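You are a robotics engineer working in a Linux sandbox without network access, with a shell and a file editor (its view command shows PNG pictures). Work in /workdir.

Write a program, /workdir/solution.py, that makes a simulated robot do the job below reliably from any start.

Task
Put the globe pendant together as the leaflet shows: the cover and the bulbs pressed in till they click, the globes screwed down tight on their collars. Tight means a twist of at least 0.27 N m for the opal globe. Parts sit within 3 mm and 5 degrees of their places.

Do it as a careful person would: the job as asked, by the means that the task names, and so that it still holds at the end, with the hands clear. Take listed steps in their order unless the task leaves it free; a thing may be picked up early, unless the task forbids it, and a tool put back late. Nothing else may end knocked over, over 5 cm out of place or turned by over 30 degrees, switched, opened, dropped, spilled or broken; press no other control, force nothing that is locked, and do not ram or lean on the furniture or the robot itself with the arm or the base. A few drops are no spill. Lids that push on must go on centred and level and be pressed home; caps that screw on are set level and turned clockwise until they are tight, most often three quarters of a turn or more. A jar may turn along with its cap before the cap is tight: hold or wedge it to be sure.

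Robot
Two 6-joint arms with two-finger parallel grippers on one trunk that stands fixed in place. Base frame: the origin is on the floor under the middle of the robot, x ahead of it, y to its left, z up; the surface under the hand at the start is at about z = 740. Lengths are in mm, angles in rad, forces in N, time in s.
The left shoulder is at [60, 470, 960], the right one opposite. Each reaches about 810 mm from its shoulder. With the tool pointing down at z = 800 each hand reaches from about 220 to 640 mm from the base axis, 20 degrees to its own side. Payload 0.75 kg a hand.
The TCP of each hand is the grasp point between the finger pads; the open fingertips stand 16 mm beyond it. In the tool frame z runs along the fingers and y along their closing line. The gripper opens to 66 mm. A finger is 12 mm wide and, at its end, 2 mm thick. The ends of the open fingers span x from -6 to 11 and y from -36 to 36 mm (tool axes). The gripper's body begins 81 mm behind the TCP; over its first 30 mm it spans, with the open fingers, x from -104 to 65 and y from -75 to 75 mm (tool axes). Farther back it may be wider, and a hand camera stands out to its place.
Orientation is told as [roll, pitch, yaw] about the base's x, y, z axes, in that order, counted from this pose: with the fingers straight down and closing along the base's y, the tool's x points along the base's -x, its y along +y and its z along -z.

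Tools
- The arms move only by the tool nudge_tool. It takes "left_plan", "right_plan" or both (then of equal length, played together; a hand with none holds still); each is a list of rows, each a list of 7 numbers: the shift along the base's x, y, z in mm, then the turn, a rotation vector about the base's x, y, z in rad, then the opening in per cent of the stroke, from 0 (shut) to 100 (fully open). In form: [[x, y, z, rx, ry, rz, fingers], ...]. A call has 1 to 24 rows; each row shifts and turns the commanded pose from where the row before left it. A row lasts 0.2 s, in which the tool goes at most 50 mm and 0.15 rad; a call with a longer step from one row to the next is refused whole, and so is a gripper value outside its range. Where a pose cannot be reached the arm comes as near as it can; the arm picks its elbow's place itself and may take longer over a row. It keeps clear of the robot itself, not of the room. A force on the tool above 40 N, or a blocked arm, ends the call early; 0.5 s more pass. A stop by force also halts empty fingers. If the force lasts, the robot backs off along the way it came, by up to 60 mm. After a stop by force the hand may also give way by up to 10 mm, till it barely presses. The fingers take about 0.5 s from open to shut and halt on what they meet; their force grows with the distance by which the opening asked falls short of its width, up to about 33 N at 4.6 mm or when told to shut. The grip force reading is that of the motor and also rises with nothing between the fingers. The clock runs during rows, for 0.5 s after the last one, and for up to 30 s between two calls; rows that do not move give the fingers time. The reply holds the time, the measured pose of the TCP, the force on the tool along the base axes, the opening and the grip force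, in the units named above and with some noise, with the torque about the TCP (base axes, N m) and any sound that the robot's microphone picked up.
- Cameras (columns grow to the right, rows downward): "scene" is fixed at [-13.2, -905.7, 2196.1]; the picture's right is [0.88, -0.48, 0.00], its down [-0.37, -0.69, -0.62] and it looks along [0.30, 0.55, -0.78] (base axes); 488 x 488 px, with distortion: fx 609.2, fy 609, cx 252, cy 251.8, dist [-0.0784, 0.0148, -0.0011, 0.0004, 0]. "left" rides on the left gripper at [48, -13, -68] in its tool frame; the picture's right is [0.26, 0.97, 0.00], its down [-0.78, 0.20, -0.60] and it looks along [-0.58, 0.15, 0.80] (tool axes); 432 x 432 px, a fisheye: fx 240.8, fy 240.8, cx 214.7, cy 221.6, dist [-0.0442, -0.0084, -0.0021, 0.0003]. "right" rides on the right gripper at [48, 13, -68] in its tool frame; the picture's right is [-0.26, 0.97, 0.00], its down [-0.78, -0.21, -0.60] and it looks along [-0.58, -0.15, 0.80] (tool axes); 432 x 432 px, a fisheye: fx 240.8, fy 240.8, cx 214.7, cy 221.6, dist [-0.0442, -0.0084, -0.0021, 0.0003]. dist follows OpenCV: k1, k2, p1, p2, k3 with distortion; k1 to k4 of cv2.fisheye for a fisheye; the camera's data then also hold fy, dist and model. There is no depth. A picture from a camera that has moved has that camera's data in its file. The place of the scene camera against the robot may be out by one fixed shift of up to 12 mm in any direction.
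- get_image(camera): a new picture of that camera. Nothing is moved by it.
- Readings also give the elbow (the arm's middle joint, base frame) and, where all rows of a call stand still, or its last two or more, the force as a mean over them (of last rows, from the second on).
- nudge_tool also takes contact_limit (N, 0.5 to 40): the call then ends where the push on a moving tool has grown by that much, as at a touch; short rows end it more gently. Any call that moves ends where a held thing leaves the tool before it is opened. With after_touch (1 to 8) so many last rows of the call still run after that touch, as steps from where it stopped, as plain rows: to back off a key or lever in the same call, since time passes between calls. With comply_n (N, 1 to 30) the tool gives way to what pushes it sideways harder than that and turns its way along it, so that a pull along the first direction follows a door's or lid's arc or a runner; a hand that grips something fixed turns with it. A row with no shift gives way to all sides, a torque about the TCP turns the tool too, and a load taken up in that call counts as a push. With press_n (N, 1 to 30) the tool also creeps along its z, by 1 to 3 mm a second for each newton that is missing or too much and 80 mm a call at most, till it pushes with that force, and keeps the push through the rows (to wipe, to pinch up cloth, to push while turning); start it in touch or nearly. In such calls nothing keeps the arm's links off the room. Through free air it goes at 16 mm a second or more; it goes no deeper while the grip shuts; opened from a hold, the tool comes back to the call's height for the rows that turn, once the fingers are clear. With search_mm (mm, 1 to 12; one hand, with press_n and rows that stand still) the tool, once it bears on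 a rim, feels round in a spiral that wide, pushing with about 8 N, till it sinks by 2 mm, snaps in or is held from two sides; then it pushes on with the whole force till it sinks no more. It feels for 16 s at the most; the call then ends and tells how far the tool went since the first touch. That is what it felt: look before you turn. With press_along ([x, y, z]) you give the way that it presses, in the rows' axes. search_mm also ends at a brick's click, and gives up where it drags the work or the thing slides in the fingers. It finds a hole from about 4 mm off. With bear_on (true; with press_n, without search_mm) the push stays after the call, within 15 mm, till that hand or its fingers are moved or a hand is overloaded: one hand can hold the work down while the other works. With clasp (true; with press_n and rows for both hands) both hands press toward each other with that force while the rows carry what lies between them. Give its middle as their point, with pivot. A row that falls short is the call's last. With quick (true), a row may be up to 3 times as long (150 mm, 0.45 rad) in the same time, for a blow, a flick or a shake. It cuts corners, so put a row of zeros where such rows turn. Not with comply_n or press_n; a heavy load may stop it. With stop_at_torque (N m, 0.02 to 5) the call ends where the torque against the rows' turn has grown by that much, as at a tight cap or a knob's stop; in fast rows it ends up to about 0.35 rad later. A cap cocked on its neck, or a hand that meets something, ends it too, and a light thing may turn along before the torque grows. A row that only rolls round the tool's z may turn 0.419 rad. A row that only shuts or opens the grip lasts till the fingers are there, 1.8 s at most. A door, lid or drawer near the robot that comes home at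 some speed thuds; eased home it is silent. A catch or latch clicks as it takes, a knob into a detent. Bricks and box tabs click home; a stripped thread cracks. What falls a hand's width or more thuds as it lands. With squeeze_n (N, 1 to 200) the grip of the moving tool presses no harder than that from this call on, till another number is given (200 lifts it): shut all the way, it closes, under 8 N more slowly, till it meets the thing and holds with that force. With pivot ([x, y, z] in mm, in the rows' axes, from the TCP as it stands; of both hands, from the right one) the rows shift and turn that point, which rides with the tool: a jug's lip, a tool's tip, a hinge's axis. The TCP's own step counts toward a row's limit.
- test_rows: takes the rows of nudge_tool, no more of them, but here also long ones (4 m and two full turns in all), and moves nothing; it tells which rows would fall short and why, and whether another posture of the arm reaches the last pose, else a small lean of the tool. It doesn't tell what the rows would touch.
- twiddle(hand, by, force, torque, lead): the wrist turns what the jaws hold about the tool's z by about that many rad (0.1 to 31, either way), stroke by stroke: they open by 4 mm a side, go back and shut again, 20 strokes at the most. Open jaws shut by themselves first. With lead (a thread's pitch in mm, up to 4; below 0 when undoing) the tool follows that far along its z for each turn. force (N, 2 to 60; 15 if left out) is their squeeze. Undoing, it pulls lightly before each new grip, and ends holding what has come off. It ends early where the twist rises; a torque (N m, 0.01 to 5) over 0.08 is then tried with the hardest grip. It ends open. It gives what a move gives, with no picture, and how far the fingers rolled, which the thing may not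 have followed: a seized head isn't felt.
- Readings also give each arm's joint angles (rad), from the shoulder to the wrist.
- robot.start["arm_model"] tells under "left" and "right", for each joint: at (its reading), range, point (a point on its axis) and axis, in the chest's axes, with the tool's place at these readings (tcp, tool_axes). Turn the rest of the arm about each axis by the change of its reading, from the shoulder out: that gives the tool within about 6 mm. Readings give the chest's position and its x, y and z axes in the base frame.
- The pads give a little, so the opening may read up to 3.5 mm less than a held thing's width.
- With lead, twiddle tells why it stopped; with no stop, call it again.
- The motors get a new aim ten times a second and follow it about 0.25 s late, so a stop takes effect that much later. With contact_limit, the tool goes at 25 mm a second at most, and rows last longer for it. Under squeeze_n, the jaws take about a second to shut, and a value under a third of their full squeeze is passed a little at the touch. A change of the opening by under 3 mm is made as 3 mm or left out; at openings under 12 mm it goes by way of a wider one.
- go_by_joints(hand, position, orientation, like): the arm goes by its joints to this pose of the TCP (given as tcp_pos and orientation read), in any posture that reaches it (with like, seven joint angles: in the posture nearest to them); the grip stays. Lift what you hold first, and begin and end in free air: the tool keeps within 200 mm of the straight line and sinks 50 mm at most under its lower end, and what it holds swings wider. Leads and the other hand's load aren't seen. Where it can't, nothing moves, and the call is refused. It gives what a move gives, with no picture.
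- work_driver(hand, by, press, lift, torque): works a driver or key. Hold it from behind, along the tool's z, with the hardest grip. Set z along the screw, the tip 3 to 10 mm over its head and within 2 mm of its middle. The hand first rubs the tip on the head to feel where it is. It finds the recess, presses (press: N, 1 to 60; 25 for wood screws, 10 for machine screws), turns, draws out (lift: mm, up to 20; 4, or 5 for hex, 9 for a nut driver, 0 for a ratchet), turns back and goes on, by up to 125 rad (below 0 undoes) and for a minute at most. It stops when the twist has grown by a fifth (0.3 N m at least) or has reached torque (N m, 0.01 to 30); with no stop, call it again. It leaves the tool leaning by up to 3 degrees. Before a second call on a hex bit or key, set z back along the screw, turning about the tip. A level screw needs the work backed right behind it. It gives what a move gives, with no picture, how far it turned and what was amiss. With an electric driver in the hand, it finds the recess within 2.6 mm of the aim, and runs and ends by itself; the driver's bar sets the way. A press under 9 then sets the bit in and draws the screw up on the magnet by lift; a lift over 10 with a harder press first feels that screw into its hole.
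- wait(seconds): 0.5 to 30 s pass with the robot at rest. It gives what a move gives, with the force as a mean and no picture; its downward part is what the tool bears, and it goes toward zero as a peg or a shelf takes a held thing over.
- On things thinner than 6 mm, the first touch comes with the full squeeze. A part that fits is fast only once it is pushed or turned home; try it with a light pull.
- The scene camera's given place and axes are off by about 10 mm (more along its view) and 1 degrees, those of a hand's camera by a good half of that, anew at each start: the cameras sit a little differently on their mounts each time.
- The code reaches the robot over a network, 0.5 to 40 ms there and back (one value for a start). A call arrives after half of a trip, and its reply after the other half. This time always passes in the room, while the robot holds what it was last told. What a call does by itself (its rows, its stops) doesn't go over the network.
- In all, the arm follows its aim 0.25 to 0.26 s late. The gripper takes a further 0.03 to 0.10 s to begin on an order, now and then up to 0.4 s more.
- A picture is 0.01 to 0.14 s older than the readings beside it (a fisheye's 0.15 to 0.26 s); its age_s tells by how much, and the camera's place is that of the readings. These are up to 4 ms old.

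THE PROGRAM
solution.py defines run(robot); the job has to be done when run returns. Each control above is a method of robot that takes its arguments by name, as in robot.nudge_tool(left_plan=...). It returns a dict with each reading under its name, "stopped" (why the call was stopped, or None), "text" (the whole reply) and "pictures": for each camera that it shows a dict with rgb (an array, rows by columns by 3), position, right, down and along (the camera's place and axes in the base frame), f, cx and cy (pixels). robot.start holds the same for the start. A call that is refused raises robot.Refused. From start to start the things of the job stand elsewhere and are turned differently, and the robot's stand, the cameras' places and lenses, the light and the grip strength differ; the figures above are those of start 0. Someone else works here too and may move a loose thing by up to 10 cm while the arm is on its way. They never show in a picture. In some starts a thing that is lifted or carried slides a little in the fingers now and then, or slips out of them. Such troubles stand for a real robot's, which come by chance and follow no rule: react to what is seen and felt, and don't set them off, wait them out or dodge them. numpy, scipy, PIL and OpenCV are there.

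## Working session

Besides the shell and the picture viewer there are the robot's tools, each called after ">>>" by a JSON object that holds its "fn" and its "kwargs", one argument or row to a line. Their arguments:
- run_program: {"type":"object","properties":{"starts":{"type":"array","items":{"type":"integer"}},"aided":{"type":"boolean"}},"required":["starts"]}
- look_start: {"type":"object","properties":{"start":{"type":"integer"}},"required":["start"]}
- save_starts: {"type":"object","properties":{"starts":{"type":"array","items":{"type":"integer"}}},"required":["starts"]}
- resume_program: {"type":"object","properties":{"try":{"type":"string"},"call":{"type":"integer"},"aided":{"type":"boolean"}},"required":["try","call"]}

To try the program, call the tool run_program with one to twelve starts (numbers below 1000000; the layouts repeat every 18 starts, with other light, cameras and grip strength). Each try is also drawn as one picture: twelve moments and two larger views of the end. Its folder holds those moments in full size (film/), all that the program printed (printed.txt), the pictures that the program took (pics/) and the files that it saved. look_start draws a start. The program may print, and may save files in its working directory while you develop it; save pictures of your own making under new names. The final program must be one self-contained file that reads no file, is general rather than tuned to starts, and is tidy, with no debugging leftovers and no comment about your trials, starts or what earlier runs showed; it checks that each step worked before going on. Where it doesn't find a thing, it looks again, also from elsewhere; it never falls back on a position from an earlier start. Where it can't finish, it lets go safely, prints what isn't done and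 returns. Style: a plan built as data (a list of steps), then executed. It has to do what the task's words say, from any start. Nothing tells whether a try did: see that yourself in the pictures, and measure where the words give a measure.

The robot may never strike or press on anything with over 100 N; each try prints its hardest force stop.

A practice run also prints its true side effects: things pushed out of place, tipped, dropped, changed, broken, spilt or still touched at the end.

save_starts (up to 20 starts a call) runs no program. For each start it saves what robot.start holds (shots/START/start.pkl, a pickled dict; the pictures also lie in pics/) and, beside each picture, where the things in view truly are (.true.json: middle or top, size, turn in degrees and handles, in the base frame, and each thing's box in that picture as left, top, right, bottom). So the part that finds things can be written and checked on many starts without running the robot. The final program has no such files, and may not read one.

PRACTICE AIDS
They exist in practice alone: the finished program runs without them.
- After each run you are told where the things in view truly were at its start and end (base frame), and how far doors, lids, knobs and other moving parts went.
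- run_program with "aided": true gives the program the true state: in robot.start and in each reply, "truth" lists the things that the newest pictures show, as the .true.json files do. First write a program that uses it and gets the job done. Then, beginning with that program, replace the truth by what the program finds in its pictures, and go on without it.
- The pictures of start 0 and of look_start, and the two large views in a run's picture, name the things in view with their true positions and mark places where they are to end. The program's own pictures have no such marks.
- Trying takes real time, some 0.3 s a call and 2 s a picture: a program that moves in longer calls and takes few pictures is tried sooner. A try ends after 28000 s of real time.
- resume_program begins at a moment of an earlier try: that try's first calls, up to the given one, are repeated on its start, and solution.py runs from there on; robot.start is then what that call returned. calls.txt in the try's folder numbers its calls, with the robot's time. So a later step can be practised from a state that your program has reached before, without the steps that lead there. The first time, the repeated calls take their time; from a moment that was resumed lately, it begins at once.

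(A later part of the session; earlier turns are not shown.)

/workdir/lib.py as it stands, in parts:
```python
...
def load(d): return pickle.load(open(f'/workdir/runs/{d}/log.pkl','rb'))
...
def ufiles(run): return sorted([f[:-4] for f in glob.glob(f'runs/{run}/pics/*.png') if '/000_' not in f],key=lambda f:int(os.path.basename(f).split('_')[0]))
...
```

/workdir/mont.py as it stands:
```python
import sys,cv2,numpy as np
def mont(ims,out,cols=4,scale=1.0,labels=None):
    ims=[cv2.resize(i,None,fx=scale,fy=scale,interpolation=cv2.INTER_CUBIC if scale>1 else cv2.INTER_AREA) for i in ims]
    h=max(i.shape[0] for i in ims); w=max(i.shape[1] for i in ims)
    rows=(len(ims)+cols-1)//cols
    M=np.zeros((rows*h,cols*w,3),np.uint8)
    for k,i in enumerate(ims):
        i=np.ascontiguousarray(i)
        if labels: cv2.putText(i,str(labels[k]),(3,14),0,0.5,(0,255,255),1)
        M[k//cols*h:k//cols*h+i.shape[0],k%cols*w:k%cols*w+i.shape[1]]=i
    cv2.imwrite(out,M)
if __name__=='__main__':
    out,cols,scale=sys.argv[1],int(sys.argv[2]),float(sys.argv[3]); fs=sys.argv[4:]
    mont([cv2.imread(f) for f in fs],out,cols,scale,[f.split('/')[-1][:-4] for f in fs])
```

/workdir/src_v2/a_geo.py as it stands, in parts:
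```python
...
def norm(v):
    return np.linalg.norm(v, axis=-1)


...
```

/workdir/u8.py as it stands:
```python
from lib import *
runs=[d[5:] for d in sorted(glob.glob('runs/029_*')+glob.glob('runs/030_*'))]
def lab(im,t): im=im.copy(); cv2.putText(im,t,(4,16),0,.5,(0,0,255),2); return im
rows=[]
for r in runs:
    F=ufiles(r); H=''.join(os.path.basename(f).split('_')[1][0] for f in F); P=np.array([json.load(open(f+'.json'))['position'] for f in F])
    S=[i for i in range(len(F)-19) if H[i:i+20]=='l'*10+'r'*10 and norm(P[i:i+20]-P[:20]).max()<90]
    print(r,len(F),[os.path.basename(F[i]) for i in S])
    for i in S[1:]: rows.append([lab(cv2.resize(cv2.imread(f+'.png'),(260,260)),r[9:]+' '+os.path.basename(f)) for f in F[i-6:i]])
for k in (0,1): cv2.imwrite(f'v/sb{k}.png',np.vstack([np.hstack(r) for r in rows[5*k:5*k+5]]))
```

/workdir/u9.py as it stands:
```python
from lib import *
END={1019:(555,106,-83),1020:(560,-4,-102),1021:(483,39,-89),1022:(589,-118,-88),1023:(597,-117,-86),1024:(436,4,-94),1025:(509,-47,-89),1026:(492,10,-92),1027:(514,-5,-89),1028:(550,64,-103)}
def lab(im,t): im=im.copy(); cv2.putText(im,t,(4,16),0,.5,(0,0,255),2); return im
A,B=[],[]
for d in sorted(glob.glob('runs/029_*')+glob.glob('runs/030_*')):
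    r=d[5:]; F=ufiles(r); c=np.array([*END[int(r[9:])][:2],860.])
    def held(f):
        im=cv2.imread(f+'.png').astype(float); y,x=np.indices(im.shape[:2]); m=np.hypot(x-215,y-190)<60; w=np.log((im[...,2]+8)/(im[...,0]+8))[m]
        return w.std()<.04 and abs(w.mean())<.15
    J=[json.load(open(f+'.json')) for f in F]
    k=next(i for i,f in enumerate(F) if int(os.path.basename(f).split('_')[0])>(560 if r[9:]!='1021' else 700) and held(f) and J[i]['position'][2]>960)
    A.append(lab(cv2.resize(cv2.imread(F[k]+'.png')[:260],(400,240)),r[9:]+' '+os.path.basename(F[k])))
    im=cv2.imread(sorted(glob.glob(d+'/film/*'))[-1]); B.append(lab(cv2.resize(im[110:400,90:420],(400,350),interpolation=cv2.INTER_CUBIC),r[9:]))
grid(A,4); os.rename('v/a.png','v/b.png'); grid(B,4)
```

```bash
cd /workdir && sed -e "s#glob.glob('runs/029_\*')+glob.glob('runs/030_\*')#glob.glob('runs/031_*')#" -e "s/for k in (0,1)/for k in range((len(rows)+4)\/\/5)/" u8.py > u9.py && python3 u9.py; for s in 1029 1034; do echo == $s; cat runs/031_start$s/printed.txt | cut -c1-200 | head -40; done
```

```text
031_start1029 227 ['007_left', '633_left', '846_left']
031_start1030 171 ['007_left']
031_start1031 174 ['007_left']
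031_start1034 245 ['007_left', '362_left', '687_left']
== 1029
While trying to press bulb 4 in: things round a bulb have moved.
While trying to press bulb 4 in: things round a bulb have moved.
Globe 1 is tight, at a twist of 0.51 N m.
Globe 2 is tight, at a twist of 0.55 N m.
Globe 3 is tight, at a twist of 0.52 N m.
Globe 4 is tight, at a twist of 0.53 N m.
The pendant is put together.
== 1034
While trying to set collar 3 on: things round a bulb have moved.
While trying to press bulb 2 in: things round a bulb have moved.
Globe 1 is tight, at a twist of 0.69 N m.
Globe 2 is tight, at a twist of 0.71 N m.
Globe 3 is tight, at a twist of 0.67 N m.
Globe 4 is tight, at a twist of 0.58 N m.
The pendant is put together.
```

View /workdir/v/sb0.png

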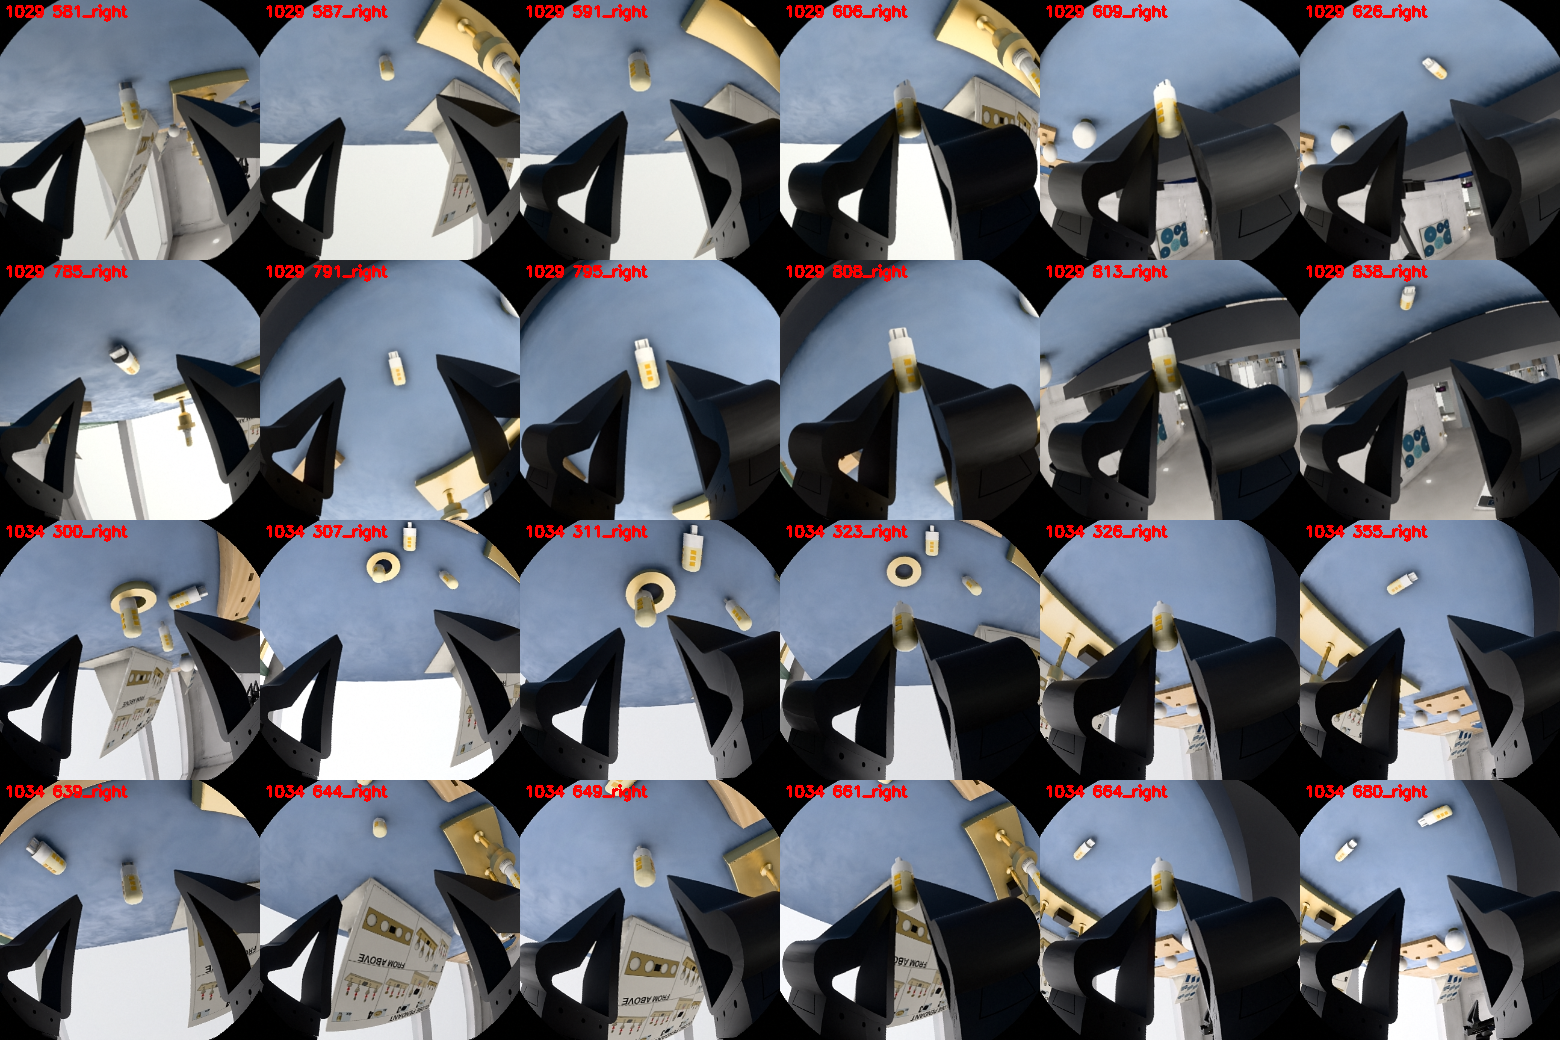

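```bash
cd /workdir && grep -n "things round a bulb" -B32 -A8 solution.py
```

```text
(no output)
```

```bash
cd /workdir && grep -n "things round" -B28 -A6 solution.py; ls u*.py; cat u7.py
```

```text
1599-        if arm.opening < STROKE:
1600-            arm.grip(STROKE)
1601-
1602-    def look_closely(self, arm, visit):
1603-        self.open_wide(arm)
1604-        arm.way_out = visit.way_out
1605-        arm.glide(visit.way_out[0], visit.pose)
1606-        return arm.look()
1607-
1608-    def survey(self):
1609-        """Look over the whole table, each time from somewhat different places."""
1610-        stops = SURVEY + ELSEWHERE[self.surveys % len(ELSEWHERE)]
1611-        self.views, self.surveys = [], self.surveys + 1
1612-        self.rest()
1613-        for arm in self.arms:
1614-            self.open_wide(arm)
1615-        self.views = [self.look_from(arm, survey_pose(arm, *stop)) for arm in self.arms for stop in stops]
1616-        if not self.world.canopy:
1617-            calibrate(self.arms, self.views)
1618-        self.world.read(self.views)
1619-
1620-    def spot_again(self, part, view):
1621-        """Correct a loose part's place by a new picture."""
1622-        views = [view.altered(leniency=1.0 if part.kind == "bulb" else 0.2)]
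1623-        fit = max((fit_thing(part, self.world.things(), views, doubts(4, 1, 1, 3), reaches)
1624-                   for reaches in ((7, 4, 2), (20, 10, 5, 3, 2))), key=lambda fit: fit.sure)
1625-        gone = fit.support < 0.45 or norm(fit.place - part.place) > 9
1626-        if gone and fit.seen > 0.2 or self.world.has_changed(view, part.place):
1627:            raise Setback(f"things round a {part.kind} have moved")
1628-        if not gone:
1629-            part.pose = frame(fit.place, fit.pose[:3, :3] if part.kind == "cover" else part.pose[:3, :3])
1630-
1631-    def spot_canopy(self, view, also=(), leeway=3.0):
1632-        """The canopy's pose as this picture has it."""
1633-        canopy, things = self.world.canopy, [*self.world.holders, *self.world.loose, *also]
u1.py
u2.py
u3.py
u4.py
u5.py
u6.py
u7.py
u8.py
u9.py
import pickle,json,glob,os,cv2,numpy as np,importlib.util
import solution as S
st=pickle.load(open('shots/1016/start.pkl','rb'))
class R:
    class Refused(Exception): pass
    start=st
    def wait(s,**k): return st
    def get_image(s,camera): return st
a=S.Arm(R(),'left'); v=a.look(); v=a.look(); print(a.table_colours,{k:m.dtype for k,m in v.maps.items()},v.colour.dtype)
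```

```bash
cd /workdir && grep -n "spot_again" solution.py; for f in u1 u2 u3 u4 u5 u6; do echo "== $f"; head -12 $f.py | cut -c1-220; done
```

```text
1620:    def spot_again(self, part, view):
1670:            self.spot_again(part, self.look_from(arm, visit.way_out[1]))
1672:            self.spot_again(part, views[-1])
1683:        self.spot_again(part, self.look_from(arm, visit.way_out[1]))
1687:        self.spot_again(part, arm.look())
1728:        self.spot_again(part, arm.look())
== u1
from lib import *
run='026_start1016'; A=uarms(run); print([a.errors*np.r_[[1/DEG]*6,[1]*6,[1/DEG]*3] for a in A.values()])
V=uviews(run,A,1125,1184); W=World(); W.read(uviews(run,A,1,79)); print([(t.kind[:3],t.place.round().tolist(),round(float(t.sure),2)) for t in W.things()]); W.fitted={('cover',0):0,**{('collar',n):0 for n in range(4)}}
W.read(V); print([(t.kind[:3],t.place.round().tolist(),round(float(t.sure),2)) for t in W.things()[:3]+W.loose], W.spare)
W.fitted|={('bulb',n):0 for n in range(3)}
W.read(V); print([(t.kind[:3],t.place.round().tolist(),round(float(t.sure),2)) for t in W.things()], W.spare)
P=likely_places(V,'bulb',Solids(W.things())); print(np.array(P))
F=list(W.fit_parts(V,'bulb',[p for p in P if norm(p-[323,-323,761])<40]+[np.array([323,-323,761.])]))
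for f in F: print(f.place,tilt(f.pose)/DEG,f.sure,f.support,f.seen,len(f.views))
grid([draw(v,[f],z=8,crop=10,size=200) for f in F for v in f.views],7)
b=[p for p in W.loose if p.kind=='bulb'][0]
pose,cl=study(b,W.things(),sorted([v for v in V if v.sees(b.place)],key=lambda v:norm(v.eye-b.place))[:4]); print(pose,tilt(pose)/DEG,cl)
== u2
from lib import *
run='026_start1016'; A=uarms(run); print([a.table_colour for a in A.values()])
V=uviews(run,A,1125,1184); p=np.array([329,-321.5,761]); c=tuple(np.int32(np.round((p[:2]-CORNER)/CELL)))
np.set_printoptions(precision=2)
for h in range(10,60,8):
    image = from_above(V, h, lambda view: np.dstack([view.colour, view.maps["thing"]])); core=ring_mean(image,0,5); sc=1.5*core[...,3]**3*norm(core-ring_mean(image,10,15))
    w=np.s_[c[0]-4:c[0]+5,c[1]-4:c[1]+5]; print(h,sc[w].max(),core[w][...,3].max(),len(peaks(sc,.15,9)))
ims=[]
for v in V[10:]:
    print(v.i,v.sees(p),norm(v.eye-p).round(),v.shows('thing',p+np.outer([-10,-5,0,5,10,15],UP)),v.shows('warm',p+np.outer([-10,-5,0,5,10,15],UP))/1.5)
    ims.append(cv2.resize(draw(v,[],z=1,mask=True),(380,380)))
cv2.imwrite('v/b.png',np.vstack([np.hstack(ims[:5]),np.hstack(ims[5:])]))
== u3
from lib import *
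ims=[]
for d in sorted(glob.glob('shots/*'),key=lambda d:int(d.split('/')[1])):
    st=pickle.load(open(d+'/start.pkl','rb'))
    cs=[table_colour(st['pictures'][h]) for h in HANDS]
    print(d[6:],*[(c.round().tolist(),round(float(np.log(c[2]/c[0])),2),np.round(st[h+'_tcp_pos']).tolist()) for c,h in zip(cs,HANDS)])
    if int(d[6:]) in (1016,8,1017,9): ims+=[cv2.resize(st['pictures'][h]['rgb'][...,::-1],(300,300)) for h in HANDS]
grid(ims,4)
== u4
from lib import *
np.set_printoptions(precision=2)
R=[]
for d in sorted(glob.glob('runs/02[2-6]_*')):
    run=d[5:]; F=ufiles(run)[:20]
    if len(F)<20: continue
    for k,h in enumerate(HANDS):
        rd=lambda f: table_colour({'rgb':cv2.imread(f+'.png')[...,::-1]})
        s=rd(f'{d}/pics/000_{h}'); C=np.array([rd(f) for f in F[10*k:10*k+10]]); C=np.vstack([C,np.median(C,0)]); r=np.log(C/s)
        if run=='026_start1016' and k: print(C); continue
        R.append([r[:,0]-r[:,2],r.mean(1)])
R=np.array(R); print(R.shape)
== u5
from lib import *
TT=pickle.load(open('truth.pkl','rb'))
def shot(s):
    T={}
    for f in glob.glob(f'shots/{s}/pics/*.true.json'):
        j=json.load(open(f)); j=j if isinstance(j,list) else j['things']
        for t in j: T[t['name'],tuple(t['centre'])]=t
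    return pickle.load(open(f'shots/{s}/start.pkl','rb')),list(T.values())
if __name__=='__main__':
  for s in sorted(map(int,os.listdir('shots')),key=lambda s:(s%18,s)):
    st,T=shot(s); P=[t for t in T if KIND.get(t['name']) in FOOT]
    new=[t for t in P if min(norm(np.subtract(t['centre'],u['centre'])) for u in TT[s%18] if u['name']==t['name'])>25]
== u6
from tp2 import *
J=Sim(Fake(st))
for s in range(18):
  W=J.world=tw(s); seat=W.seat('cover',0); c=Thing('cover',seat); o=f'{s} {W.canopy.place[:2]} {bearing(W.canopy.pose[:,0])/DEG:.0f}'
  for arm in J.arms:
    room=Room(arm,W.without(W.loose).things()); R={}
    for pose,w,_ in grips_on(c):
        v=room.visit(pose,w,Thing('cover',inverse(pose)@seat),14)
        if v: R.setdefault((w,round(bearing(pose[:,1])/DEG-90)),[]).append(f'{lean_of(pose)/DEG:.0f}:{v.cost:.0f}')
    o+=f' {arm.hand} '+' '.join(f'{k}{",".join(v)}' for k,v in R.items())
  print(o)
```

```bash
cd /workdir && sed -n 1660,1735p solution.py; grep -n "def has_changed" -A22 solution.py; grep -n "^def u\|^def grid" -A6 lib.py | cut -c1-200
```

```text
    def inspect(self, part):
        """Look at a bulb or globe from low down, from as many sides as it takes to tell how it is turned."""
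        distance = {"bulb": 45, "globe": 75}[part.kind]
        far = [view for view in self.views if part.kind == "globe" and view.sees(part.place)]
        far, views = sorted(far, key=lambda view: norm(view.eye - part.place))[:4], []
        while len(views) < 4:
            arm, visit = plan_vantage(self.arms, self.world, part.place, distance, 45 * DEG, [v.eye for v in views])
            if not arm:
                break
            self.spot_again(part, self.look_from(arm, visit.way_out[1]))
            views.append(self.look_closely(arm, visit))
            self.spot_again(part, views[-1])
            pose, clearness = study(part, self.world.things(), views + far)
            part.pose = self.world.at_rest(part, pose)
            plain = part.kind == "globe" and clearness > 6 and tilt(pose) < 10 * DEG
            if plain or len(views) > 1 and clearness > (3 if part.kind == "globe" else 1):
                break
        part.inspected = True

    def pick(self, move):
        arm, part = move.arm, move.part
        held, visit = inverse(move.pick.pose) @ part.pose, move.pick
        self.spot_again(part, self.look_from(arm, visit.way_out[1]))
        arm.grip(visit.opening)
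        arm.way_out = moved_to(visit, part.pose @ inverse(held)).way_out
        arm.glide(arm.way_out[0], speed=110)
        self.spot_again(part, arm.look())
        visit = moved_to(visit, part.pose @ inverse(held))
        if arm.lower(visit.pose, gate=PICK_RISE + 7, across=1.5, way=way_up(visit.pose)) > 3.5:
            raise arm.mishap(f"the fingers did not get round the {part.kind}")
        arm.grip(0)
        if not arm.spans(part.kind):
            arm.grip(visit.opening)
            raise arm.mishap(f"the fingers did not take the {part.kind}")
        self.world.loose.remove(part)
        arm.held = Thing(part.kind, inverse(arm.pose) @ part.pose, 0.0)
        arm.held.pose[1, 3] = 0
        self.withdraw(arm)
        self.spot_held(arm, arm.look())

    def release(self, arm, visit):
        """Let go, at first only so far that the part can settle between the fingers."""
        arm.relax()
        arm.held, arm.way_out = None, moved_to(visit, arm.pose).way_out
        arm.grip(arm.width + 4.5)
        arm.grip(visit.opening)
        arm.glide(arm.way_out[0], speed=110)

    def put_down(self, move):
        arm, visit = move.arm, move.put
        view = self.look_from(arm, visit.way_out[1])
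        part = self.spot_held(arm, view)
        if self.world.has_changed(view, move.goal[:3, 3], [part]):
            self.world.usable = self.world.reserving([move.goal[:3, 3]], 75).usable
            raise Setback("the free place is no longer free")
        axes = swing((visit.pose @ arm.held.pose)[:3, 2], move.goal[:3, 2]) @ visit.pose[:3, :3]
        goal = pinned(move.goal[:3, 3], axes, arm.held.place)
        arm.way_out = moved_to(visit, goal).way_out
        arm.glide(arm.way_out[0], shifted(goal, 7 * UP), speed=80)
        arm.lower(shifted(goal, -2.5 * UP), arm.held.place, across=9)
        if part.kind == "bulb":  # the least jerk of the opening hand would topple it
            arm.lift_off(arm.held.place)
        part.pose, part.parkings = arm.pose @ arm.held.pose, move.part.parkings + 1
        part.pose[2, 3], part.inspected = move.goal[2, 3], max(tilt(move.goal), tilt(move.part.pose)) < 0.1
        self.release(arm, visit)
        self.world.loose.append(part)
        self.withdraw(arm)
        self.spot_again(part, arm.look())

    def carry(self, move):
        """Carry a part to a free place; one that has not been inspected is inspected instead."""
        if move.part.kind in ("bulb", "globe") and not move.part.inspected:
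            self.inspect(move.part)
        else:
            self.pick(move)
1109:    def has_changed(self, view, place, also=()):
1110-        """Whether a picture shows something round a place where the table should be bare."""
1111-        grid = table_grid(0)
1112-        points = grid[(norm((grid - place)[..., :2]) < 75) & (self.bare > 0.85)]
1113-        points = points[view.sees(points) & (view.shows("thing", points) > 0.7)] if len(points) else points
1114-        return len(points) and np.sum(~Solids([*self.things(), *also]).hides(points, view.eye, 6)) * CELL ** 2 > 250
1115-
1116-    def ways_to_lie(self, kind, place):
1117-        ground, poses = self.ground(place), []
1118-        for number, (axes, height) in enumerate(RESTS[kind]):
1119-            for spin in np.arange(0, 180 if kind == "cover" else 360 if number else 1, 22.5) * DEG:
1120-                poses.append(frame([*place[:2], ground + height], rot(2, spin) @ axes))
1121-        return poses
1122-
1123-    def fit_parts(self, views, kind, places):
1124-        """A fit of the part for each place that two pictures show."""
1125-        doubt = doubts(8, 4, *{"cover": (2, 15), "collar": (3, 0), "bulb": (3, 12), "globe": (0, 0)}[kind])
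1126-        for poses in (self.ways_to_lie(kind, place) for place in places):
1127-            place = poses[0][:3, 3]
1128-            near = sorted((view for view in views if view.sees(place)), key=lambda view: norm(view.eye - place))
1129-            if kind != "cover":
1130-                near = [view for view in near if view.shows("dark", arc(place, *square_to(UP), 15)).mean() < 0.5]
1131-            if len(near) > 1:
96:def grid(ims,n):
97-    ims=ims+[ims[0]*0]*(-len(ims)%n); cv2.imwrite('v/a.png',np.vstack([np.hstack(ims[i:i+n]) for i in range(0,len(ims),n)]))
98-def sv(f):
99-    L,w=pickle.load(open(f,'rb')); A=arms(L)
100-    for a,e in zip(A.values(),w[2]): a.errors=e
101-    W=World(); TH=[Thing(*t) for t in w[3]]; W.canopy=TH[0]; W.holders=[t for t in TH if 'holder' in t.kind]; W.fitted=dict.fromkeys(w[5],0) if len(w)>5 else {}
102-    W.loose=[t for t in TH[:len(TH)-len(W.fitted)] if t.kind in FOOT]; W.bare=w[4]
--
131:def ufiles(run): return sorted([f[:-4] for f in glob.glob(f'runs/{run}/pics/*.png') if '/000_' not in f],key=lambda f:int(os.path.basename(f).split('_')[0]))
132:def uviews(run,A,lo,hi,width=66):
133-    st=pickle.load(open('shots/%s/start.pkl'%run.split('start')[1],'rb')); out=[]
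134-    cam=lambda p: frame(p['position'],Rotation.from_matrix(np.column_stack([p['right'],p['down'],p['along']])).as_matrix())
135-    for f in ufiles(run):
136-        i,h=os.path.basename(f).split('_')
137-        if not lo<=int(i)<=hi: continue
138-        T=frame(st[h+'_tcp_pos'],Rotation.from_euler('xyz',st[h+'_orientation']).as_matrix()@tool_axes(0)); M=inverse(T)@cam(st['pictures'][h])
--
142:def uarms(run):
143-    st=pickle.load(open('shots/%s/start.pkl'%run.split('start')[1],'rb')); A={h:Arm(Fake(st),h) for h in HANDS}; f=f'runs/{run}/err.pkl'
144-    for k,h in enumerate(HANDS): A[h].table_colours=[table_colour({'rgb':cv2.imread(g+'.png')[...,::-1]}) for g in ufiles(run)[10*k:10*k+10]]
145-    if not os.path.exists(f):
146-        V=uviews(run,A,1,int(os.path.basename(ufiles(run)[19]).split('_')[0])); calibrate(list(A.values()),V); pickle.dump([a.errors for a in A.values()],open(f,'wb'))
147-    for a,e in zip(A.values(),pickle.load(open(f,'rb'))): a.errors=e
148-    return A
```

```bash
cd /workdir && ls runs/031_start1029; ls runs/031_start1029/film; head -5 runs/031_start1029/calls.txt | cut -c1-200; grep -c . runs/031_start1029/calls.txt; grep -n twiddle runs/031_start1029/calls.txt | cut -c1-160 | head
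```

```text
calls.txt
film
film.png
pics
printed.txt
solution.py
00_0s.png
01_46s.png
02_140s.png
03_226s.png
04_348s.png
05_529s.png
06_815s.png
07_1007s.png
08_1243s.png
09_1530s.png
10_1983s.png
11_2366s.png
1 2.8 s nudge_tool
2 6.1 s nudge_tool
3 11.0 s nudge_tool
4 12.1 s wait
5 12.1 s get_image
1839
```

```bash
cd /workdir && cat > u10.py <<'E'
from lib import *
import sys
runs=[d[5:] for d in sorted(glob.glob(f'runs/{sys.argv[1]}_*'))]
def lab(im,t): im=im.copy(); cv2.putText(im,t,(4,16),0,.5,(0,0,255),2); return im
rows=[]
for r in runs:
    C=[l.split() for l in open(f'runs/{r}/calls.txt')]
    print(r,sorted({c[3] for c in C}),sorted(os.listdir(f'runs/{r}/film')))
E
python3 u10.py 031; grep -n "def screw\|def tighten\|def seat_globe\|def fit_globe" -A30 solution.py | head -90
```

```text
031_start1029 ['get_image', 'nudge_tool', 'wait'] ['00_0s.png', '01_46s.png', '02_140s.png', '03_226s.png', '04_348s.png', '05_529s.png', '06_815s.png', '07_1007s.png', '08_1243s.png', '09_1530s.png', '10_1983s.png', '11_2366s.png']
031_start1030 ['get_image', 'nudge_tool', 'wait'] ['00_0s.png', '01_46s.png', '02_90s.png', '03_207s.png', '04_325s.png', '05_500s.png', '06_729s.png', '07_898s.png', '08_1106s.png', '09_1434s.png', '10_1764s.png', '11_2087s.png']
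031_start1031 ['get_image', 'nudge_tool', 'wait'] ['00_0s.png', '01_46s.png', '02_90s.png', '03_187s.png', '04_295s.png', '05_448s.png', '06_723s.png', '07_895s.png', '08_1109s.png', '09_1369s.png', '10_1688s.png', '11_2046s.png']
031_start1034 ['get_image', 'nudge_tool', 'wait'] ['00_0s.png', '01_55s.png', '02_139s.png', '03_248s.png', '04_384s.png', '05_600s.png', '06_866s.png', '07_1087s.png', '08_1339s.png', '09_1738s.png', '10_2139s.png', '11_2559s.png']
1815:    def tighten(self):
1816-        """Go on till the globe is tight. A stop that comes early or softly has to be met again in a new grip."""
1817-        stops = 0
1818-        for _ in range(int(4 * THREAD_TURN / (self.first - self.last)) + 4):
1819-            stops = stops + 1 if self.stroke() else 0
1820-            if stops > (self.turned < 0.9 * THREAD_TURN or self.excess() < 1.8 * TIGHT):
1821-                return
1822-        raise Setback("the globe does not get tight")
1823-
1824-
1825-class Job(Bench):
1826-    def __init__(self, robot):
1827-        super().__init__(robot)
1828-        self.to_pull = 2 * list(SIDE.values())
1829-        self.in_doubt = {}  # seats that have to be looked at, and whether a part that is found there counts as fitted
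1830-
1831-    def first_parking(self, parts, **manner):
1832-        return first_of(plan_parking(self.arms, self.world, part, **manner) for part in parts)
1833-
1834-    def setting_aside(self, parts):
1835-        """A move that takes one of the parts out of the way, upright if it can."""
1836-        lying = [part for part in parts if tilt(part.pose) > 0.5]
1837-        return self.first_parking(parts) or self.first_parking(lying, slant=LYING)
1838-
1839-    def draw_canopy(self):
1840-        """Draw one side of the canopy a little toward the robot, or first clear a part out of its way."""
1841-        world, way = self.world, np.array([-28.0, 0, 0])
1842-        swept = Solids([Thing("canopy", shifted(world.canopy.pose, 0.9 * (2 - len(self.to_pull) % 2) * way))])
1843-        in_way = [part for part in world.loose if swept.gap(part.place) < max(WIDTHS[part.kind]) / 2 + 12]
1844-        if move := self.setting_aside(in_way):
1845-            return self.carry(move)
--
2066:    def screw(self, number):
2067-        self.fit("globe", number)
2068-        if not (plan := plan_strokes(self.arms, self.world, number)):
2069-            raise Setback("there is no room to turn the globe")
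2070-        arm, lean, first, last, visit = plan
2071-        centre = apply(self.spot_canopy(self.look_from(arm, visit.way_out[1])), SEATS["globe"][number])
2072-        hand = Twister(arm, centre + THREAD_DROP / 2 * UP, lean, first, last)
2073-        arm.grip(STROKE)
2074-        arm.way_out = moved_to(visit, hand.pose(hand.heading_of(visit.pose))).way_out
2075-        arm.glide(shifted(arm.way_out[0], 10 * UP), speed=80)
2076-        self.in_doubt["globe", number] = True
2077-        try:
2078-            hand.tighten()
2079-        finally:
2080-            arm.grip(STROKE)
2081-            hand.swing_to(hand.heading_of(visit.pose))
2082-        self.withdraw(arm)
2083-        self.check_seat(arm, "globe", number, 0)
2084-        print(f"Globe {number + 1} is tight, at a twist of {hand.excess():.2f} N m.")
2085-
2086-    def stand_clear(self):
2087-        self.free_hands()
2088-        self.rest()
2089-        for arm in self.arms:
2090-            self.travel(arm, survey_pose(arm, *SURVEY[0]))
2091-
2092-    def attempt(self, step):
2093-        """Do a step, looking at the table anew after each setback; tell whether it was done."""
2094-        for count in range(10):
2095-            try:
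2096-                if count and step.action is not Job.stand_clear:
```

>>> {"fn": "run_program", "kwargs": {
  "starts": [1032,1033,1035,1036]
}}

```text
start 1032: the program ran to its end; ended at 2760 s after 2196 calls; force stops 0; side effects: none; picture: runs/032_start1032/film.png
truly, at the start (base frame, mm): pendant canopy middle [600.0, -45.0, 803.0], turned -94.0 degrees; brass collar middle [326.0, 10.0, 744.0], turned 96.0 degrees; brass collar middle [459.0, 105.0, 744.0], turned -152.0 degrees; brass collar middle [346.0, -139.0, 744.0], turned 79.0 degrees; brass collar middle [226.0, -192.0, 744.0], turned -16.0 degrees; terminal cover middle [432.0, -366.0, 750.0], turned 76.0 degrees; capsule bulb middle [484.0, -487.0, 761.0], turned -154.0 degrees; opal globe middle [643.0, 215.0, 772.0], turned -54.0 degrees; capsule bulb middle [398.0, -250.0, 761.0], turned -169.0 degrees; opal globe middle [340.0, 247.0, 772.0], turned 89.0 degrees; capsule bulb middle [430.0, -158.0, 761.0], turned -2.0 degrees; opal globe middle [368.0, 172.0, 772.0], turned -5.0 degrees; capsule bulb middle [491.0, -439.0, 747.0], turned -110.0 degrees; opal globe middle [263.0, 285.0, 772.0], turned 102.0 degrees; bulb holder middle [561.0, -413.0, 750.0], turned -109.0 degrees; globe holder middle [495.0, 260.0, 752.0], turned -90.0 degrees
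truly, at the end (base frame, mm): pendant canopy middle [584.0, -45.0, 803.0], turned -92.0 degrees; brass collar middle [586.0, 14.0, 854.0], turned 32.0 degrees; brass collar middle [591.0, 105.0, 819.0], turned 180.0 degrees; brass collar middle [582.0, -104.0, 854.0], turned -139.0 degrees; brass collar middle [579.0, -195.0, 819.0], turned -142.0 degrees; terminal cover middle [584.0, -45.0, 766.0], turned -92.0 degrees; opal globe middle [582.0, -105.0, 891.0], turned -29.0 degrees; opal globe middle [590.0, 105.0, 856.0], turned -63.0 degrees; opal globe middle [579.0, -195.0, 856.0], turned -54.0 degrees; opal globe middle [587.0, 15.0, 891.0], turned -106.0 degrees; bulb holder middle [561.0, -413.0, 750.0], turned -109.0 degrees; globe holder middle [495.0, 260.0, 752.0], turned -90.0 degrees; key case middle [390.0, 850.0, 749.0], turned -85.0 degrees
While trying to press bulb 3 in: things round a bulb have moved.
While trying to set globe 1 on: things round a globe have moved.
Globe 1 is tight, at a twist of 0.55 N m.
Globe 2 is tight, at a twist of 0.64 N m.
Globe 3 is tight, at a twist of 0.64 N m.
While trying to set globe 4 on: the free place is no longer free.
While trying to set globe 4 on: things round a globe have moved.
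Globe 4 is tight, at a twist of 0.55 N m.
The pendant is put together.

start 1033: the program ran to its end; ended at 2253 s after 1754 calls; force stops 0; side effects: none; picture: runs/032_start1033/film.png
truly, at the start (base frame, mm): pendant canopy middle [514.0, -39.0, 803.0], turned -89.0 degrees; brass collar middle [329.0, 184.0, 744.0], turned 5.0 degrees; brass collar middle [615.0, 43.0, 744.0], turned -165.0 degrees; brass collar middle [316.0, -246.0, 744.0], turned 150.0 degrees; brass collar middle [615.0, -347.0, 744.0], turned 36.0 degrees; terminal cover middle [677.0, -241.0, 750.0], turned 34.0 degrees; capsule bulb middle [508.0, -522.0, 761.0], turned -45.0 degrees; opal globe middle [353.0, 259.0, 772.0], turned -130.0 degrees; capsule bulb middle [445.0, -257.0, 761.0], turned 109.0 degrees; opal globe middle [464.0, 395.0, 772.0], turned -8.0 degrees; capsule bulb middle [427.0, -68.0, 761.0], turned -5.0 degrees; opal globe middle [339.0, 13.0, 772.0], turned 16.0 degrees; capsule bulb middle [603.0, -185.0, 761.0], turned -45.0 degrees; opal globe middle [614.0, 323.0, 772.0], turned -83.0 degrees; bulb holder middle [490.0, -370.0, 750.0], turned -90.0 degrees; globe holder middle [495.0, 260.0, 752.0], turned -90.0 degrees
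truly, at the end (base frame, mm): pendant canopy middle [510.0, -37.0, 803.0], turned -88.0 degrees; brass collar middle [505.0, 113.0, 819.0], turned -55.0 degrees; brass collar middle [515.0, -187.0, 819.0], turned 83.0 degrees; brass collar middle [509.0, 22.0, 854.0], turned 16.0 degrees; brass collar middle [513.0, -98.0, 854.0], turned 68.0 degrees; terminal cover middle [510.0, -37.0, 766.0], turned 93.0 degrees; opal globe middle [512.0, -97.0, 891.0], turned -22.0 degrees; opal globe middle [506.0, 113.0, 856.0], turned 77.0 degrees; opal globe middle [515.0, -187.0, 856.0], turned -64.0 degrees; opal globe middle [509.0, 23.0, 891.0], turned -89.0 degrees; bulb holder middle [490.0, -370.0, 750.0], turned -90.0 degrees; globe holder middle [495.0, 260.0, 752.0], turned -90.0 degrees; key case middle [390.0, 850.0, 749.0], turned -85.0 degrees
While trying to press the cover on: things round a bulb have moved.
Globe 1 is tight, at a twist of 0.68 N m.
Globe 2 is tight, at a twist of 0.52 N m.
Globe 3 is tight, at a twist of 0.56 N m.
Globe 4 is tight, at a twist of 0.73 N m.
The pendant is put together.

start 1035: the program ran to its end; ended at 1978 s after 1538 calls; force stops 0; side effects: none; picture: runs/032_start1035/film.png
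truly, at the start (base frame, mm): pendant canopy middle [522.0, 113.0, 803.0], turned -88.0 degrees; brass collar middle [735.0, 348.0, 744.0], turned -157.0 degrees; brass collar middle [380.0, 82.0, 744.0], turned -7.0 degrees; brass collar middle [251.0, 96.0, 744.0], turned -137.0 degrees; brass collar middle [311.0, -179.0, 744.0], turned -132.0 degrees; terminal cover middle [623.0, 66.0, 750.0], turned -24.0 degrees; capsule bulb middle [389.0, -296.0, 761.0], turned -65.0 degrees; opal globe middle [408.0, 361.0, 786.0], turned 78.0 degrees; capsule bulb middle [549.0, -289.0, 761.0], turned -28.0 degrees; opal globe middle [411.0, 178.0, 772.0], turned 166.0 degrees; capsule bulb middle [511.0, -353.0, 761.0], turned 165.0 degrees; opal globe middle [632.0, 313.0, 772.0], turned 179.0 degrees; capsule bulb middle [570.0, -200.0, 761.0], turned -73.0 degrees; opal globe middle [511.0, 421.0, 786.0], turned 16.0 degrees; bulb holder middle [490.0, -220.0, 750.0], turned -90.0 degrees; globe holder middle [449.0, 412.0, 752.0], turned -85.0 degrees
truly, at the end (base frame, mm): pendant canopy middle [465.0, 111.0, 803.0], turned -88.0 degrees; brass collar middle [461.0, 261.0, 819.0], turned -127.0 degrees; brass collar middle [463.0, 171.0, 854.0], turned 11.0 degrees; brass collar middle [466.0, 51.0, 854.0], turned -44.0 degrees; brass collar middle [469.0, -39.0, 819.0], turned 147.0 degrees; terminal cover middle [465.0, 111.0, 766.0], turned -89.0 degrees; opal globe middle [467.0, 51.0, 891.0], turned 175.0 degrees; opal globe middle [469.0, -39.0, 856.0], turned 12.0 degrees; opal globe middle [463.0, 171.0, 891.0], turned 138.0 degrees; opal globe middle [461.0, 261.0, 856.0], turned -27.0 degrees; globe holder middle [450.0, 412.0, 752.0], turned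 -85.0 degrees; model tv unit middle [345.0, -850.0, 761.0], turned -90.0 degrees; bulb holder middle [490.0, -220.0, 750.0], turned -90.0 degrees
While trying to press the cover on: things round a globe have moved.
Globe 1 is tight, at a twist of 0.64 N m.
Globe 2 is tight, at a twist of 0.59 N m.
Globe 3 is tight, at a twist of 0.52 N m.
Globe 4 is tight, at a twist of 0.62 N m.
The pendant is put together.

start 1036: the program ran to its end; ended at 2160 s after 1647 calls; force stops 0; side effects: none; picture: runs/032_start1036/film.png
truly, at the start (base frame, mm): pendant canopy middle [520.0, -50.0, 803.0], turned -90.0 degrees; brass collar middle [687.0, 213.0, 744.0], turned -142.0 degrees; brass collar middle [270.0, -65.0, 744.0], turned 101.0 degrees; brass collar middle [616.0, -65.0, 744.0], turned 90.0 degrees; brass collar middle [413.0, -255.0, 744.0], turned 69.0 degrees; terminal cover middle [608.0, -178.0, 750.0], turned -89.0 degrees; capsule bulb middle [390.0, -404.0, 761.0], turned -4.0 degrees; opal globe middle [418.0, 398.0, 772.0], turned -5.0 degrees; capsule bulb middle [519.0, -522.0, 761.0], turned -27.0 degrees; opal globe middle [522.0, 390.0, 772.0], turned -160.0 degrees; capsule bulb middle [445.0, -289.0, 747.0], turned 60.0 degrees; opal globe middle [410.0, 105.0, 769.0], turned 174.0 degrees; capsule bulb middle [422.0, -431.0, 761.0], turned 26.0 degrees; opal globe middle [391.0, 47.0, 772.0], turned 143.0 degrees; bulb holder middle [511.0, -356.0, 750.0], turned -106.0 degrees; globe holder middle [495.0, 260.0, 752.0], turned -90.0 degrees
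truly, at the end (base frame, mm): pendant canopy middle [472.0, -49.0, 803.0], turned -90.0 degrees; brass collar middle [470.0, 101.0, 819.0], turned -115.0 degrees; brass collar middle [471.0, 12.0, 854.0], turned 130.0 degrees; brass collar middle [473.0, -108.0, 854.0], turned 120.0 degrees; brass collar middle [473.0, -199.0, 819.0], turned 27.0 degrees; terminal cover middle [472.0, -49.0, 766.0], turned -89.0 degrees; opal globe middle [471.0, 101.0, 856.0], turned -165.0 degrees; opal globe middle [472.0, 11.0, 891.0], turned 29.0 degrees; opal globe middle [473.0, -199.0, 856.0], turned 62.0 degrees; opal globe middle [473.0, -109.0, 891.0], turned 132.0 degrees; bulb holder middle [511.0, -356.0, 750.0], turned -106.0 degrees; globe holder middle [495.0, 260.0, 752.0], turned -90.0 degrees; key case middle [390.0, 850.0, 749.0], turned -85.0 degrees
While trying to bring the other parts within reach: the right arm was stopped in row 4 (right hand): the held thing left the tool; the commanded pose is now the measured one.
Globe 1 is tight, at a twist of 0.58 N m.
Globe 2 is tight, at a twist of 0.53 N m.
Globe 3 is tight, at a twist of 0.56 N m.
Globe 4 is tight, at a twist of 0.73 N m.
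The pendant is put together.
```

```bash
cd /workdir && cat > u10.py <<'E'
from lib import *
def lab(im,t): im=im.copy(); cv2.putText(im,t,(4,16),0,.5,(0,0,255),2); return im
runs=[d[5:] for d in sorted(glob.glob('runs/032_*'))]
rows=[]
for r in runs:
    F=ufiles(r); H=''.join(os.path.basename(f).split('_')[1][0] for f in F); P=np.array([json.load(open(f+'.json'))['position'] for f in F])
    S=[i for i in range(len(F)-19) if H[i:i+20]=='l'*10+'r'*10 and norm(P[i:i+20]-P[:20]).max()<90]
    print(r,len(F),[os.path.basename(F[i]) for i in S])
    for i in S[1:]: rows.append([lab(cv2.resize(cv2.imread(f+'.png'),(260,260)),r[9:]+' '+os.path.basename(f)) for f in F[i-6:i]])
for k in range((len(rows)+3)//4): cv2.imwrite(f'v/sb{k}.png',np.vstack([np.hstack(r) for r in rows[4*k:4*k+4]]))
E
python3 u10.py; python3 -c "
import cv2;print(cv2.imread('/workdir/runs/032_start1036/film/'+sorted(__import__('os').listdir('/workdir/runs/032_start1036/film'))[7]).shape)"
```

```text
032_start1032 271 ['007_left', '546_left', '796_left', '1758_left']
032_start1033 201 ['007_left', '249_left']
032_start1035 180 ['007_left', '090_left']
032_start1036 193 ['007_left', '307_left']
(400, 640, 3)
```

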